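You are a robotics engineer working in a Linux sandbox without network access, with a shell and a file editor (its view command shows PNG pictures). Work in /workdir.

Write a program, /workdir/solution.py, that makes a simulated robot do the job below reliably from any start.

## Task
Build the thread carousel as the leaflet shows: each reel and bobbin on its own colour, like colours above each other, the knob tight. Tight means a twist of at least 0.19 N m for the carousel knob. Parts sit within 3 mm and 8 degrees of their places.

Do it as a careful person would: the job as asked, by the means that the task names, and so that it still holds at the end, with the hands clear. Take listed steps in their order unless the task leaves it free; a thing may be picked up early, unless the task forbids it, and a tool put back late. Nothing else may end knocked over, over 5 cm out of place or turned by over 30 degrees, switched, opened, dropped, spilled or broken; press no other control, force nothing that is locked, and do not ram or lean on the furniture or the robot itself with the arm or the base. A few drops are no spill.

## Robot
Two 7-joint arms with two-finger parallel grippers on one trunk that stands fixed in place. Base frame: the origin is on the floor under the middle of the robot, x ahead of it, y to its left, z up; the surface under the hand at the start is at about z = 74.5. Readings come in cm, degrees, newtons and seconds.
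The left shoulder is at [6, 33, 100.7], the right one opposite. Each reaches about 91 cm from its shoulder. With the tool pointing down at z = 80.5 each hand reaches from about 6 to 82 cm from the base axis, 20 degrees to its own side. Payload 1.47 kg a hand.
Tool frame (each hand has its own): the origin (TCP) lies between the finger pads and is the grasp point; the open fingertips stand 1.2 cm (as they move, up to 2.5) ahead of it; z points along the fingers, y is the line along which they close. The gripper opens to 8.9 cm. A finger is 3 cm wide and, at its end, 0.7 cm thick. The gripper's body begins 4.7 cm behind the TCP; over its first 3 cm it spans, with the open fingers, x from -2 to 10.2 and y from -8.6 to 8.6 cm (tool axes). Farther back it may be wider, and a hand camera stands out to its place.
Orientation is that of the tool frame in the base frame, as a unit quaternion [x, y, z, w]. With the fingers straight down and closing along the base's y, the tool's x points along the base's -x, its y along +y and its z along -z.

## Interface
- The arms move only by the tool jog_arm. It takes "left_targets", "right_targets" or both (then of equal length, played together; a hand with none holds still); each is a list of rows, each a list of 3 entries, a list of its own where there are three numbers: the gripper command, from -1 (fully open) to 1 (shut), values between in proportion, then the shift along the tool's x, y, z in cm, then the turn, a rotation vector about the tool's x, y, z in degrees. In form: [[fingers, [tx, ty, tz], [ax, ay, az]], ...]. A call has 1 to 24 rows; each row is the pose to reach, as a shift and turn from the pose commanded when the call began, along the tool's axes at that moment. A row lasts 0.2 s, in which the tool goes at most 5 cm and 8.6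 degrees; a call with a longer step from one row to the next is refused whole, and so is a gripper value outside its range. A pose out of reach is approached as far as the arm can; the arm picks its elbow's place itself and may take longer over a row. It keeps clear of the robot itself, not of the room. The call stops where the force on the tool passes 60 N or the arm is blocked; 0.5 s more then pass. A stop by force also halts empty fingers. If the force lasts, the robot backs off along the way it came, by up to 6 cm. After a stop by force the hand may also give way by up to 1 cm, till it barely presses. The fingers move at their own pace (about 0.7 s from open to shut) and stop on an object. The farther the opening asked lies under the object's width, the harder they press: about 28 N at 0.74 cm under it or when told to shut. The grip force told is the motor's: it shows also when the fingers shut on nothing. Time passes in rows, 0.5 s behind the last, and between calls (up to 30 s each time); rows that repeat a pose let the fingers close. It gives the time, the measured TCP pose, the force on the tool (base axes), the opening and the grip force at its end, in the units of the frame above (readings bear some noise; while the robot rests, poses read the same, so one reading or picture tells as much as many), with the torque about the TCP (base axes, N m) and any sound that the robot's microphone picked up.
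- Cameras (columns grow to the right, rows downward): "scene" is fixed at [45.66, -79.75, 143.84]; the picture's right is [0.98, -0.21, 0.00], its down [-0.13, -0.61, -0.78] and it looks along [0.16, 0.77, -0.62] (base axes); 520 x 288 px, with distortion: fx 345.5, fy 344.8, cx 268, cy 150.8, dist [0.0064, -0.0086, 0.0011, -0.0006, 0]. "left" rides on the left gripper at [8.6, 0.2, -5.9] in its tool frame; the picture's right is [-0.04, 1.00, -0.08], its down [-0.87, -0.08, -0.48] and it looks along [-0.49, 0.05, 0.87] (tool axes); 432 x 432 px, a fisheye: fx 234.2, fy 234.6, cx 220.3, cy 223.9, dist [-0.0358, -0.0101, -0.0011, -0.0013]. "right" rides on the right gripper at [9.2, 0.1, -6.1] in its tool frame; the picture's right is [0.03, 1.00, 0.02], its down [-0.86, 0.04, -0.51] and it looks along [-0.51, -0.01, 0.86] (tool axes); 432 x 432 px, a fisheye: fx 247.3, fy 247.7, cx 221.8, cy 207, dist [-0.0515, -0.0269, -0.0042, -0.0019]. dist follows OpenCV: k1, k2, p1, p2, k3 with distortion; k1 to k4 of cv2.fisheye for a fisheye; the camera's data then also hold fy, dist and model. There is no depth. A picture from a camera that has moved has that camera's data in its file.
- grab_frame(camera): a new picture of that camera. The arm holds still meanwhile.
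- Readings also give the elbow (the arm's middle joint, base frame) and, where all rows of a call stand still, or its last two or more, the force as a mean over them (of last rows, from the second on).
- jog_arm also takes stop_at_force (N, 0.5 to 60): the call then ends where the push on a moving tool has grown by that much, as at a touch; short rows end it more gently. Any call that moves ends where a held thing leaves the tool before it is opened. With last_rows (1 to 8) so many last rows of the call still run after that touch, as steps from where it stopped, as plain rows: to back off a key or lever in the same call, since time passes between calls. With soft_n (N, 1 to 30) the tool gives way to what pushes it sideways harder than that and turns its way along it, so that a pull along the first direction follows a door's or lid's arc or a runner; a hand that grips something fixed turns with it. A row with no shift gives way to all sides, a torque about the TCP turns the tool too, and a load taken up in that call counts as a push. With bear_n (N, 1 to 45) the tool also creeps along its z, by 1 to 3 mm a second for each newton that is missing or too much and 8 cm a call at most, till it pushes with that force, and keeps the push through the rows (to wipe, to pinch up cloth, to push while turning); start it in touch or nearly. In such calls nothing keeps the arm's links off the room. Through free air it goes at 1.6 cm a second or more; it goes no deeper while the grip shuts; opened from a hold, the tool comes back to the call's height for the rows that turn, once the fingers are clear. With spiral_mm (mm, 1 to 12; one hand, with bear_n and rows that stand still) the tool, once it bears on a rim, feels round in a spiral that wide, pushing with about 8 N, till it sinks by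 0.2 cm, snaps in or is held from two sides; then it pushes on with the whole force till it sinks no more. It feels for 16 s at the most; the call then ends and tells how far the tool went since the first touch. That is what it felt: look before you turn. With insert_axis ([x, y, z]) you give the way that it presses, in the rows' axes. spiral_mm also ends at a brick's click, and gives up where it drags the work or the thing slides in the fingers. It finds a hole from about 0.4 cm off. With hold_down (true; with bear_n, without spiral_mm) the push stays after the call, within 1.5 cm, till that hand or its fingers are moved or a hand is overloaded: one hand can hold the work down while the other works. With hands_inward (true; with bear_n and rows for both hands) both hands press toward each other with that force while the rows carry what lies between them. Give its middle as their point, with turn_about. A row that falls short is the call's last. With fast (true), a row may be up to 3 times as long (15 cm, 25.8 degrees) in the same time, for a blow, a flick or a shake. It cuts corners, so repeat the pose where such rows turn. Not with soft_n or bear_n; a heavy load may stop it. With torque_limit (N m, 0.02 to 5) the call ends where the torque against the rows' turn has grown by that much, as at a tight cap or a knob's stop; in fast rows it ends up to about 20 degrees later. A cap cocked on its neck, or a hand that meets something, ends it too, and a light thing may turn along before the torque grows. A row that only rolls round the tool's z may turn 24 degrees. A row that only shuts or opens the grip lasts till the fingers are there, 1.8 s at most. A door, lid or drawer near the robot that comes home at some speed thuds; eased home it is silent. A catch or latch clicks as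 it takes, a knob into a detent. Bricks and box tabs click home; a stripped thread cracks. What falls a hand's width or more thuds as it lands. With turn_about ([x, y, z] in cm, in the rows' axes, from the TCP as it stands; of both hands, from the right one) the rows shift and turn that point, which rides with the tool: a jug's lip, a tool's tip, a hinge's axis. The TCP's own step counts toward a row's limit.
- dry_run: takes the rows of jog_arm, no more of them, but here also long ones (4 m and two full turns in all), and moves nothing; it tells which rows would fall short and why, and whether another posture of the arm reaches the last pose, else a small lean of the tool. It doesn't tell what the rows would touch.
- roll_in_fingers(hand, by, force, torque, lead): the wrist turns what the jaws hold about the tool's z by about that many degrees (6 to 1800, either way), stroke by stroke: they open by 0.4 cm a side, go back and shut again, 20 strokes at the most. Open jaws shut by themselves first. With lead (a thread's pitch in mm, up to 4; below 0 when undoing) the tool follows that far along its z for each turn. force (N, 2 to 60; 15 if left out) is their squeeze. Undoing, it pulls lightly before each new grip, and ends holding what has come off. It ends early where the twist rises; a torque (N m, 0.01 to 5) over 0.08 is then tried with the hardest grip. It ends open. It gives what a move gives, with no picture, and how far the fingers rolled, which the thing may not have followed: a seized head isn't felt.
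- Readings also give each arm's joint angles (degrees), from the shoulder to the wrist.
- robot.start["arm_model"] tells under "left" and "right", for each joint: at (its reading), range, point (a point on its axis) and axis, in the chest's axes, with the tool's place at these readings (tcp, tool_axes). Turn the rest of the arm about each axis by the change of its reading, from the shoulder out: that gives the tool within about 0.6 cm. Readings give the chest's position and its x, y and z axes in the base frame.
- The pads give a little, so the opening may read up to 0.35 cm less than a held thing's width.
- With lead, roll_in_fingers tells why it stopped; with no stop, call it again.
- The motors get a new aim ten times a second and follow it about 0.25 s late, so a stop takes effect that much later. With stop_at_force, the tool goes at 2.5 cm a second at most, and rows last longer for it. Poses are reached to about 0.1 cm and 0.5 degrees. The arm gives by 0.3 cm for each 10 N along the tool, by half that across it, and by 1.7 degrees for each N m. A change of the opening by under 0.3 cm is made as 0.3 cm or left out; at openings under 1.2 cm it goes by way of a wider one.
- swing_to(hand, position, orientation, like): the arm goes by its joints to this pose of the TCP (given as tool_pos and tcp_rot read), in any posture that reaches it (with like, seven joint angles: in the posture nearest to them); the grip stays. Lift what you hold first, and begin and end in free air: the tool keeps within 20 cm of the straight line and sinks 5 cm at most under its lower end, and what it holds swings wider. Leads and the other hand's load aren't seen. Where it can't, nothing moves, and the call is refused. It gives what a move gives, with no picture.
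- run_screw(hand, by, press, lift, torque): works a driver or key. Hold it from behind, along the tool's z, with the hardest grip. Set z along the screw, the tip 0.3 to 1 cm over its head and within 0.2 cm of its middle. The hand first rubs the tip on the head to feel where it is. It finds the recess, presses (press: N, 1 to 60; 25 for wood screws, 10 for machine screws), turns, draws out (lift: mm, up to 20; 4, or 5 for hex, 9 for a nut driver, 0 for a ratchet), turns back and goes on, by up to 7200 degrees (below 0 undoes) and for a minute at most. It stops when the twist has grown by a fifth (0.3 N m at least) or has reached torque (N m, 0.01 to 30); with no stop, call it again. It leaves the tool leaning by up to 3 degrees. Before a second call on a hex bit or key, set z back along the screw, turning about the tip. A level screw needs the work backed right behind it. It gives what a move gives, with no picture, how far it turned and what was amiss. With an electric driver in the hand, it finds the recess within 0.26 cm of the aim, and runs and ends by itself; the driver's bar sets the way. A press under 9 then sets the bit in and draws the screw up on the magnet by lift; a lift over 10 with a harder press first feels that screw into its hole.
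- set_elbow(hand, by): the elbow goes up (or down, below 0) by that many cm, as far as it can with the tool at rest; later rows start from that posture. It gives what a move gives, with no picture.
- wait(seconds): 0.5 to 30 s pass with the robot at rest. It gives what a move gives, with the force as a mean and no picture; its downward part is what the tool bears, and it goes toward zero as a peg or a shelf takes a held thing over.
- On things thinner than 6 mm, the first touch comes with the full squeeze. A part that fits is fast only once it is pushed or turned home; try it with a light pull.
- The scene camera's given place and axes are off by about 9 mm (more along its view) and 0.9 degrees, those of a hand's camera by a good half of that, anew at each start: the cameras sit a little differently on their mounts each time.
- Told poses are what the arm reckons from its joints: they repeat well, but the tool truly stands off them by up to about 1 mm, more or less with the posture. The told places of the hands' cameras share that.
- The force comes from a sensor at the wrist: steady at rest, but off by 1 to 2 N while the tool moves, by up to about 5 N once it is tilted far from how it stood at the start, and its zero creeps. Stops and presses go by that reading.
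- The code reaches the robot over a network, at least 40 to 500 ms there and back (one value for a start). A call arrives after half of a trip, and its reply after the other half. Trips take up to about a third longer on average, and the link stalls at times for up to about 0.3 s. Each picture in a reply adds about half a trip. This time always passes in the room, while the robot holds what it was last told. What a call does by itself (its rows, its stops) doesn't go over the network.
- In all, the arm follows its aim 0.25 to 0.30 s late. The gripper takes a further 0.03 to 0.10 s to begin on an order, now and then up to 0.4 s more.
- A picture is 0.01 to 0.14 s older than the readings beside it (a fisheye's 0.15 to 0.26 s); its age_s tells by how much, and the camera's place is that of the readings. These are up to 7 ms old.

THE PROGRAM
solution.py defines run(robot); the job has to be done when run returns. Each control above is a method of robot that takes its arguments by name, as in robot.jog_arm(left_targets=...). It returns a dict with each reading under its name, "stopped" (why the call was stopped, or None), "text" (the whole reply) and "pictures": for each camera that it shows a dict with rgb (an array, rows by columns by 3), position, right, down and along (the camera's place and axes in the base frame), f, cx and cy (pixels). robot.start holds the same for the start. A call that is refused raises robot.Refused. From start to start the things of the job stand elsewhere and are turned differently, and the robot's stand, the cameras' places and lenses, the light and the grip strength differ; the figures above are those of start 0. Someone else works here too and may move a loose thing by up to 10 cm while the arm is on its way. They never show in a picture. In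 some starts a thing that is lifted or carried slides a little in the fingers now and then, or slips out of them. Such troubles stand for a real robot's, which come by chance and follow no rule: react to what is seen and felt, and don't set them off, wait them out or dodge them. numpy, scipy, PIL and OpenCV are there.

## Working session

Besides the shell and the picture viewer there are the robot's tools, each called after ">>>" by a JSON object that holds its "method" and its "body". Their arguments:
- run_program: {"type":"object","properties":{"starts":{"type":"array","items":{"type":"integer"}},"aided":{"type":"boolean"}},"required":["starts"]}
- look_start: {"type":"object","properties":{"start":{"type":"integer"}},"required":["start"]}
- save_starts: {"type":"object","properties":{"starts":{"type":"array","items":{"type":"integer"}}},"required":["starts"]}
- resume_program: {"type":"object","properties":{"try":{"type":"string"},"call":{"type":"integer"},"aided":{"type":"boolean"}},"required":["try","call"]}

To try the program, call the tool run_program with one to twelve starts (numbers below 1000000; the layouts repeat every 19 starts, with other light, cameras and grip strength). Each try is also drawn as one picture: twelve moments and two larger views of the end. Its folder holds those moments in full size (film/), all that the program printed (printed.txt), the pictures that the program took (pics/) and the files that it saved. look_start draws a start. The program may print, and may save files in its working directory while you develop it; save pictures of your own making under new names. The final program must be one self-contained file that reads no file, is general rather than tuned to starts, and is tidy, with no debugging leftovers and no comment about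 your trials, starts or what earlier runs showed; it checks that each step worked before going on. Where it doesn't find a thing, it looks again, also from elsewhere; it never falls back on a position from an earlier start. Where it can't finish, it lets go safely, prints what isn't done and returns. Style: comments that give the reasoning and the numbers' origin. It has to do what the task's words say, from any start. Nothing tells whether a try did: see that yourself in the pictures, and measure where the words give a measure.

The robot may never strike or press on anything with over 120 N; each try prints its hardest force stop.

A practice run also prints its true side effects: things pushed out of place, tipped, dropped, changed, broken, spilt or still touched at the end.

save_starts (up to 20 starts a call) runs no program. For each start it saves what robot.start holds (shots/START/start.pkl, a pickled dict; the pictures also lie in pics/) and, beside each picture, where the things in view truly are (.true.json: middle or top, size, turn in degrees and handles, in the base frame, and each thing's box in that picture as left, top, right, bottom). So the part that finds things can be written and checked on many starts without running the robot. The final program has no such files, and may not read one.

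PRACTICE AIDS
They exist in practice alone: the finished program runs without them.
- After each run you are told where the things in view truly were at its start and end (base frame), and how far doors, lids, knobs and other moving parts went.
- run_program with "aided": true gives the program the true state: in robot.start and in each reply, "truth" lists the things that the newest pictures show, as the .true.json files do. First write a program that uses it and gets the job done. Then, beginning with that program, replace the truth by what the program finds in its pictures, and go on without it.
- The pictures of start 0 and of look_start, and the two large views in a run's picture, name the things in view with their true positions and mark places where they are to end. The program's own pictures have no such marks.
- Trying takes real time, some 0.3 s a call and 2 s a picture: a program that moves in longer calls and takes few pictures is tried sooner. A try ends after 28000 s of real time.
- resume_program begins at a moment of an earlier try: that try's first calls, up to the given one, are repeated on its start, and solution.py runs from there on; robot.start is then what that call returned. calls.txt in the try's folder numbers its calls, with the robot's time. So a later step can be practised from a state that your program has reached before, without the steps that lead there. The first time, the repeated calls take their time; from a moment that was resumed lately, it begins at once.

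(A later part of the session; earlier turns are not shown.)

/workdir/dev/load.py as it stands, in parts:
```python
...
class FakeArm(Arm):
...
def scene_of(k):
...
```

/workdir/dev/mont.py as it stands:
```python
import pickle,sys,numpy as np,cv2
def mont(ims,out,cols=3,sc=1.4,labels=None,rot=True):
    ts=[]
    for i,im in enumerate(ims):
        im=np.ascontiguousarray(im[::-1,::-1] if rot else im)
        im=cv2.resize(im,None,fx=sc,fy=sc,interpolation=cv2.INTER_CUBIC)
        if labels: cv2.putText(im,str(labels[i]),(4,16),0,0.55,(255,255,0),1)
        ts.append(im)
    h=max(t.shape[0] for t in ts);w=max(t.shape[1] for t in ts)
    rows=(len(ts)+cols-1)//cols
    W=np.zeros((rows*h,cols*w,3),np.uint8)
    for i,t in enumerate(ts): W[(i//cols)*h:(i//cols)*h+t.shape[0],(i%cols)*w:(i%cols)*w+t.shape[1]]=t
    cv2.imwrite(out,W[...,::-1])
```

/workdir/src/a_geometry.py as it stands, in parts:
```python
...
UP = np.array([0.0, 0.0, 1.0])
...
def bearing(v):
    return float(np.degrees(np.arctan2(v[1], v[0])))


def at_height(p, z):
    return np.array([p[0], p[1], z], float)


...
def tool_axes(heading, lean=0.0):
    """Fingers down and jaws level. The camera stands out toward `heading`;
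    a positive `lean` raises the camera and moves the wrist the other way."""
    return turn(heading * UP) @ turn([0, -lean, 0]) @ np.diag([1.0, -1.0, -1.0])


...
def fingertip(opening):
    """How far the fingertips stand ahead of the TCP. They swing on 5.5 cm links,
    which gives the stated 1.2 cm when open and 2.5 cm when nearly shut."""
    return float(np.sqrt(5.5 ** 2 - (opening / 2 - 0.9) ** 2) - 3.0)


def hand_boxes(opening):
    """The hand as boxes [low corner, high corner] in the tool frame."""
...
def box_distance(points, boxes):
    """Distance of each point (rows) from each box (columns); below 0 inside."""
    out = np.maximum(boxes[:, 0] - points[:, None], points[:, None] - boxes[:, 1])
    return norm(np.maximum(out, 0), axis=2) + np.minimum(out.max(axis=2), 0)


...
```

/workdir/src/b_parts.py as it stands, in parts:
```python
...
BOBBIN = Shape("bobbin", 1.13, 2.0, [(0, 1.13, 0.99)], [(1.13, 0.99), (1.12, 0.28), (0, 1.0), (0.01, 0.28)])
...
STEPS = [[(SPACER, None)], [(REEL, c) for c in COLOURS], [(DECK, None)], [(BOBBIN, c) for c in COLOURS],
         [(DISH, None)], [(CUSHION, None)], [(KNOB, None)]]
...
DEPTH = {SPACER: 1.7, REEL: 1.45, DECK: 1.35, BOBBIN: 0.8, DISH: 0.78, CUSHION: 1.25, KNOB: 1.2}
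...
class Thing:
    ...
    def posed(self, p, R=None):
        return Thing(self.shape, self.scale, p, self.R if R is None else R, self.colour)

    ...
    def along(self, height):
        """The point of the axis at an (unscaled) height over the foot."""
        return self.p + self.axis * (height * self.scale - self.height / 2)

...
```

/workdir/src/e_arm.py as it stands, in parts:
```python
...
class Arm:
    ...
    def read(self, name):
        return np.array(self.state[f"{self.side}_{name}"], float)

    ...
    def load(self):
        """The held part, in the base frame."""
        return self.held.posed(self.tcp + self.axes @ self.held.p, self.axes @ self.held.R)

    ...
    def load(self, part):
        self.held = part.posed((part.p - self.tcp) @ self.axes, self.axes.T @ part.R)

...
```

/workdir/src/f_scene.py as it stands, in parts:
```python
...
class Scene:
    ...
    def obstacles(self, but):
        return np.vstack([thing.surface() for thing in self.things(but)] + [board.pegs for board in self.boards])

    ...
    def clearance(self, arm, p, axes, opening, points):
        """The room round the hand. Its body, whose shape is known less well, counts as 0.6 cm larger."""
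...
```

View /tmp/m.png

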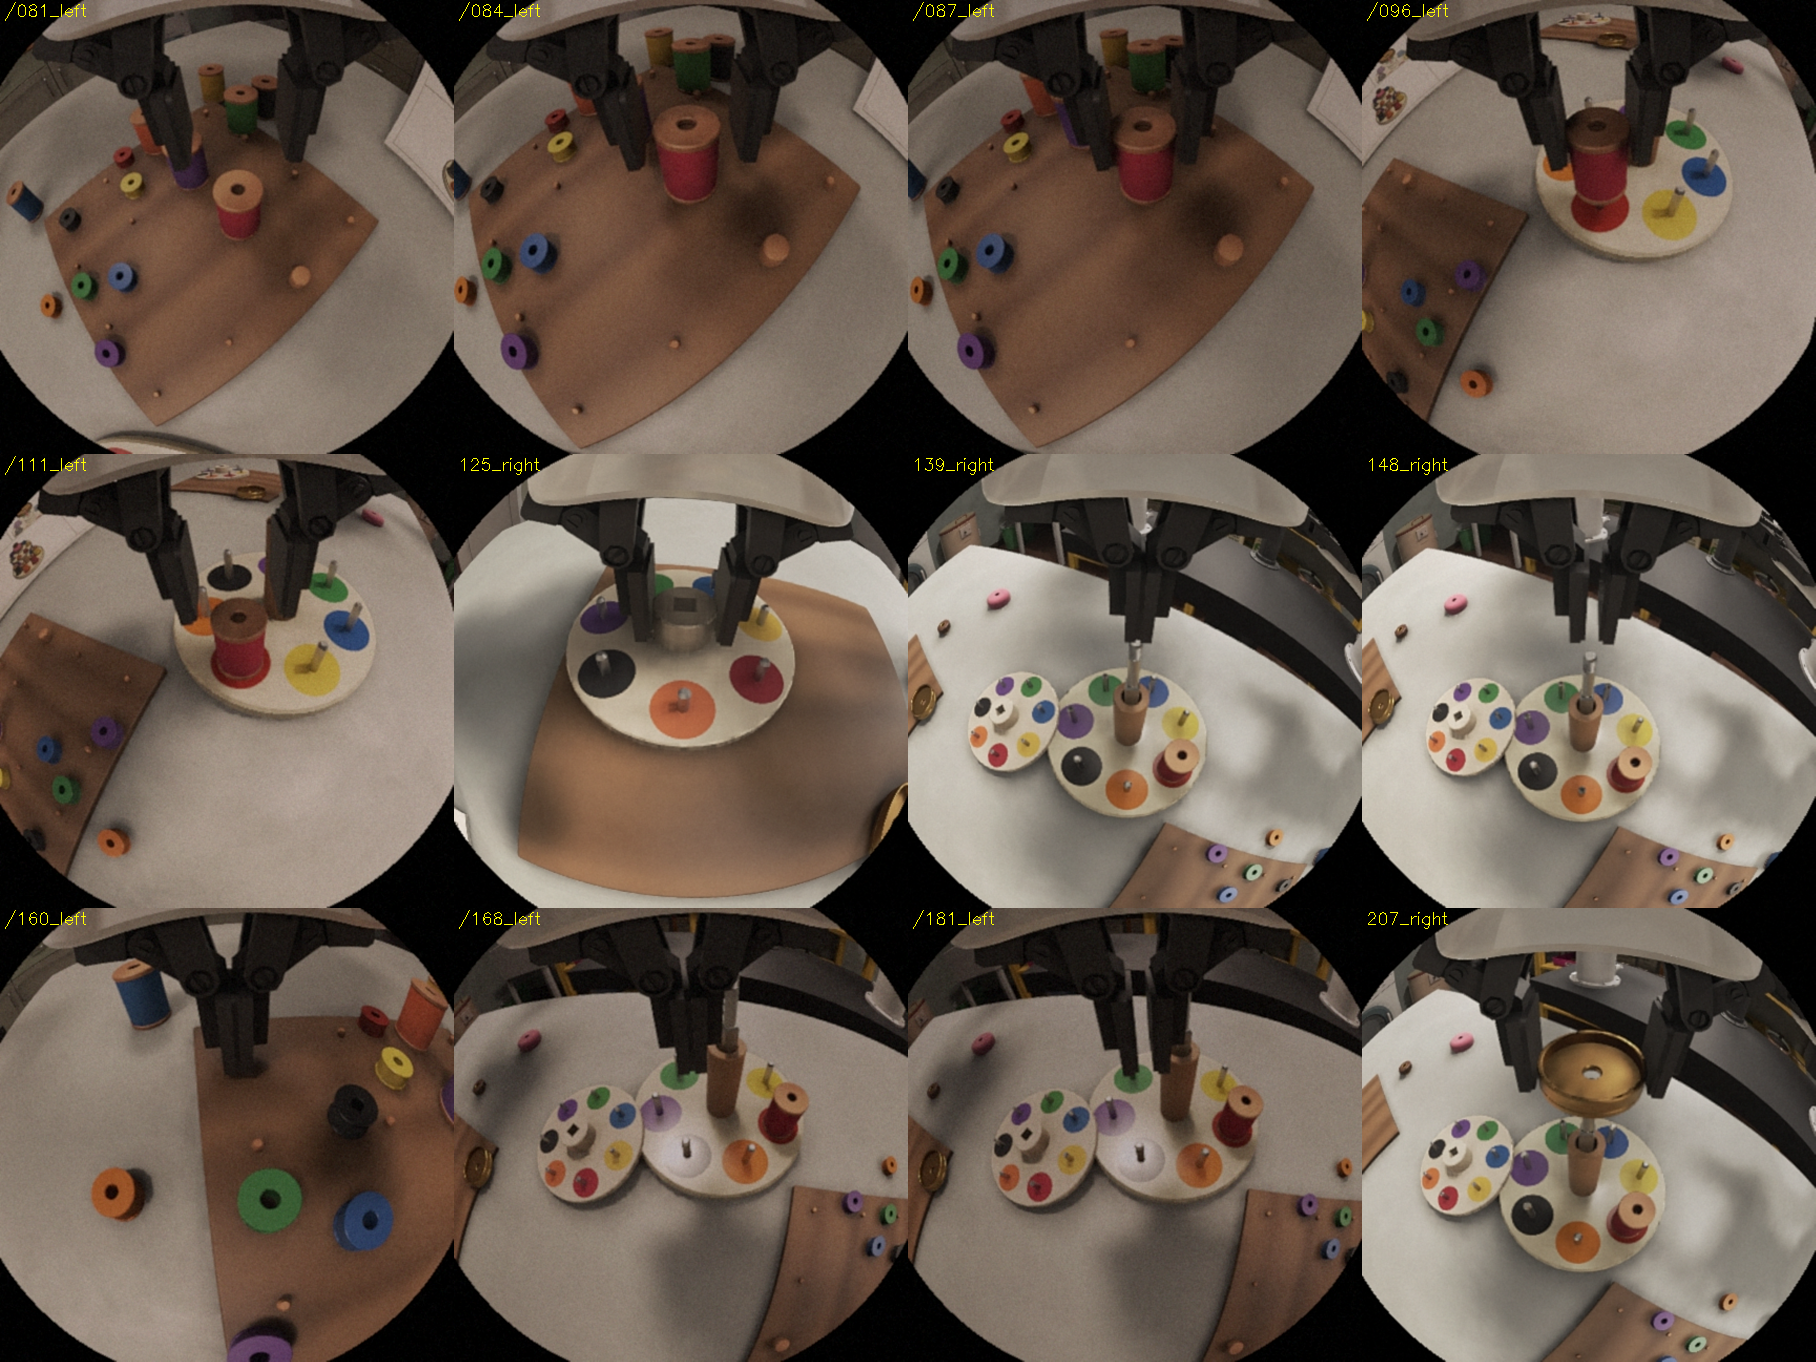

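```bash
cd /workdir && cat dev/t_base.py | head -20; cat dev/t_det2.py | head -30; cat dev/t_board2.py | head -30; cat > /tmp/t.py <<'E'
exec(open('/workdir/dev/load.py').read())
S=scene_of(0); L=FakeArm('left'); S.base=S.base.posed(at_height([45,0],S.base.p[2]))
S.fitted=[STEPS[0][0]]+STEPS[1][1:]
for n in S.fitted: S.loose.pop(n)
for n in (STEPS[1][0],STEPS[3][0]):
  if n[0] is BOBBIN: S.deck=S.seat(STEPS[2][0]); S.fitted+=STEPS[2]+STEPS[3][1:]
  seat=S.seat(n); pts=S.obstacles(n); rad=bearing(seat.p-S.base.p)
  for lean,shift in ((0,0),(0,.5),(0,-.5),(5,0.2),(10,0.4)):
    out=[]
    for h in range(0,181,12):
        ax=tool_axes(rad+h,lean); p=seat.along(n[0].height)-DEPTH[n[0]]*UP-ax@[-shift,0,fingertip(seat.width)]
        d=box_distance((pts-p)@ax,hand_boxes(seat.width+.7)).min(0)
        out.append(f'{S.clearance(L,p,ax,seat.width+.7,pts):.2f}/{(d-np.r_[[0]*4,[.6]*7]).argmin()}')
    print(lean,shift,*out)
E
python /tmp/t.py
```

```text
import sys,json; sys.path.insert(0,'/workdir/dev')
from mont import *; from v0 import *
from scipy.optimize import least_squares
S=pickle.load(open('/workdir/runs/004_start0/shots.pkl','rb'))
def edges(v,P,T,L):
    u=v.project(P); t=v.project(P+0.01*T)-u; t/=np.linalg.norm(t,axis=1,keepdims=True); n=t[:,::-1]*[1,-1]
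    s=np.arange(-L-1,L+1.01,0.25)
    uv=(u[:,None]+s[None,:,None]*n[:,None]).astype(np.float32)
    im=cv2.GaussianBlur(v.rgb.astype(np.float32),(0,0),0.7)
    pr=cv2.remap(im,uv[...,0],uv[...,1],cv2.INTER_CUBIC)
    g=np.linalg.norm(pr[:,8:]-pr[:,:-8],axis=2); s=s[4:-4]
    k=g.argmax(1); ok=(k>0)&(k<len(s)-1); k=np.clip(k,1,len(s)-2); i=np.arange(len(k))
    a,b,c=g[i,k-1],g[i,k],g[i,k+1]; d=s[k]+0.25*0.5*(a-c)/np.minimum(a-2*b+c,-1e-6)
    return u+d[:,None]*n,n,ok&(b>15)
a=np.arange(32)*2*np.pi/32; C=np.c_[np.cos(a),np.sin(a),0*a]; TT=np.tile(np.c_[-np.sin(a),np.cos(a),0*a],(7,1))
def model(q):
    b=q[3]+np.arange(7)*2*np.pi/7
    return (q[:3]+q[4]*np.c_[np.cos(b),np.sin(b),0*b][:,None]+q[5]*C).reshape(-1,3)
res={}
for hand,idx in (('right',range(5,12)),('left',range(12,19))):
exec(open('/workdir/dev/load.py').read())
LEFT=[(SPACER,None)]+[(sh,c) for sh in (REEL,BOBBIN) for c in COLOURS]; RIGHT=[(DISH,None),(CUSHION,None),(KNOB,None)]
ALL={}
for k in eval(sys.argv[1]):
    V,s,tz,b=survey_of(k,'left'); t0=time.time(); b=red_first(b,V[:6]); order=spot_colours(b,V[:6]); V=V[-6:]
    F=find_parts(LEFT,s,Sweep(V,(36,-5),(92,56)),tz,[b]); T=truth_things(V[-1].truth,s); E=[]; note=''
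    for t in T:
        n=(t.shape,t.colour)
        if n not in LEFT: continue
        if n not in F: note+=f' MISSING {t} {t.p} {t.true_tilt}'; continue
        f=F[n]; E.append(f.p-t.p)
        if norm(f.p-t.p)>.4 or abs(f.tilt-t.true_tilt)>2 or t.true_tilt>2 or f.score<.6: note+=f' [{t} {f.p-t.p} tilt {f.tilt:.0f}/{t.true_tilt} sc {f.score:.2f}]'
    line=f'{k} {time.time()-t0:.0f}s {np.abs(E).max(0)} {note}'
    V,s,tz,b=survey_of(k,'right'); V=V[-6:]; t0=time.time(); sw=Sweep(V,(28,-58),(90,2))
    d=red_first(find_plate(DECK,s,sw,[tz+.67,tz+1.47],.05),V); G=find_parts(RIGHT,s,sw,tz,[b,d])
    print(line,'| R',spot_colours(d,V)==order,' '.join(f'{n[0].name[0]}:{G[n].score:.2f},{G[n].along(0)[2]-tz:.1f},{G[n].tilt:.0f}' if n in G else 'MISSING' for n in RIGHT),flush=True)
    pickle.dump([(t.shape.name,t.scale,t.p,t.R,t.colour) for t in [b,d,*F.values(),*G.values()]],open(f'dev/found{k}.pkl','wb'))
exec(open('/workdir/dev/load.py').read())
for k in eval(sys.argv[1]):
    line=f'{k}'; B=[]; VV=[]
    for side,lo,hi in (('left',(36,-5),(92,56)),('right',(28,-58),(90,2))):
        V,s,tz,b=survey_of(k,side); sw=Sweep(V[-6:],lo,hi); t0=time.time(); q=find_board(sw,tz+.8,found_of(k)); VV+=V
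        line+=f' | {q.top[:2].round(1)} {bearing(q.R[:,0]):.1f} {2*q.half/s}'; B.append((q.top,bearing(q.R[:,0]),q.half))
    cells=grid(np.arange(20,90,.5),np.arange(-55,55,.5),[tz]).reshape(140,-1,3)
    pickle.dump((B,bare_table(cells,VV),tz),open(f'dev/boards{k}.pkl','wb')); print(line,round(time.time()-t0,1),flush=True)
0 0 -0.61/8 -0.61/8 -0.61/8 -0.31/7 -0.81/7 -1.01/6 -1.28/6 -1.91/5 -1.91/5 -1.28/6 -1.70/6 -1.09/6 -0.61/7 0.00/7 0.19/9 0.17/10
0 0.5 -0.61/8 -0.61/8 -0.61/8 0.19/7 -0.59/7 -0.81/7 -1.17/6 -1.58/5 -2.10/5 -1.61/5 -1.78/6 -1.59/6 -0.81/6 -0.50/7 -0.15/7 -0.04/7
0 -0.5 -0.61/8 -0.61/8 -0.61/8 -0.81/7 -0.81/7 -1.36/6 -1.61/5 -2.10/5 -1.58/5 -1.28/6 -1.36/6 -0.81/7 -0.11/7 0.12/10 -0.24/10 -0.33/10
5 0.2 -1.08/8 -1.08/8 -0.75/8 -1.05/7 -1.09/7 -1.36/6 -1.60/5 -2.10/5 -1.75/5 -1.28/6 -1.36/6 -0.57/6 0.13/7 -0.09/10 -0.44/10 -0.53/10
10 0.4 -1.52/8 -1.47/8 -1.22/7 -1.35/7 -1.39/7 -1.70/6 -1.90/5 -2.04/5 -1.50/5 -1.28/6 -0.98/6 -0.08/6 0.12/10 -0.75/10 -1.10/10 -1.19/10
0 0 0.30/1 0.15/0 0.38/0 0.38/0 0.11/5 -0.61/5 -1.48/5 -1.66/5 -1.66/5 -1.48/5 -0.61/5 0.11/5 0.38/0 0.38/0 0.15/0 0.30/0
0 0.5 0.38/0 0.38/0 0.38/0 0.38/0 0.38/0 -0.11/5 -0.98/5 -1.66/5 -1.66/5 -1.66/5 -1.11/5 -0.39/5 0.13/1 0.01/0 0.03/0 0.29/1
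0 -0.5 0.29/0 0.03/0 0.01/0 0.13/1 -0.39/5 -1.11/5 -1.66/5 -1.66/5 -1.66/5 -0.98/5 -0.11/5 0.38/0 0.38/0 0.38/0 0.38/0 0.38/0
5 0.2 0.35/0 0.23/0 0.45/0 0.41/0 -0.15/5 -0.86/5 -1.71/5 -1.68/5 -1.66/5 -1.24/5 -0.37/5 0.20/1 0.30/0 0.27/0 0.13/0 0.27/0
10 0.4 0.42/1 0.33/0 0.51/0 0.19/5 -0.41/5 -1.11/5 -1.75/5 -1.73/5 -1.62/5 -1.01/5 -0.15/5 0.03/1 0.22/1 0.18/0 0.13/0 0.21/1
```

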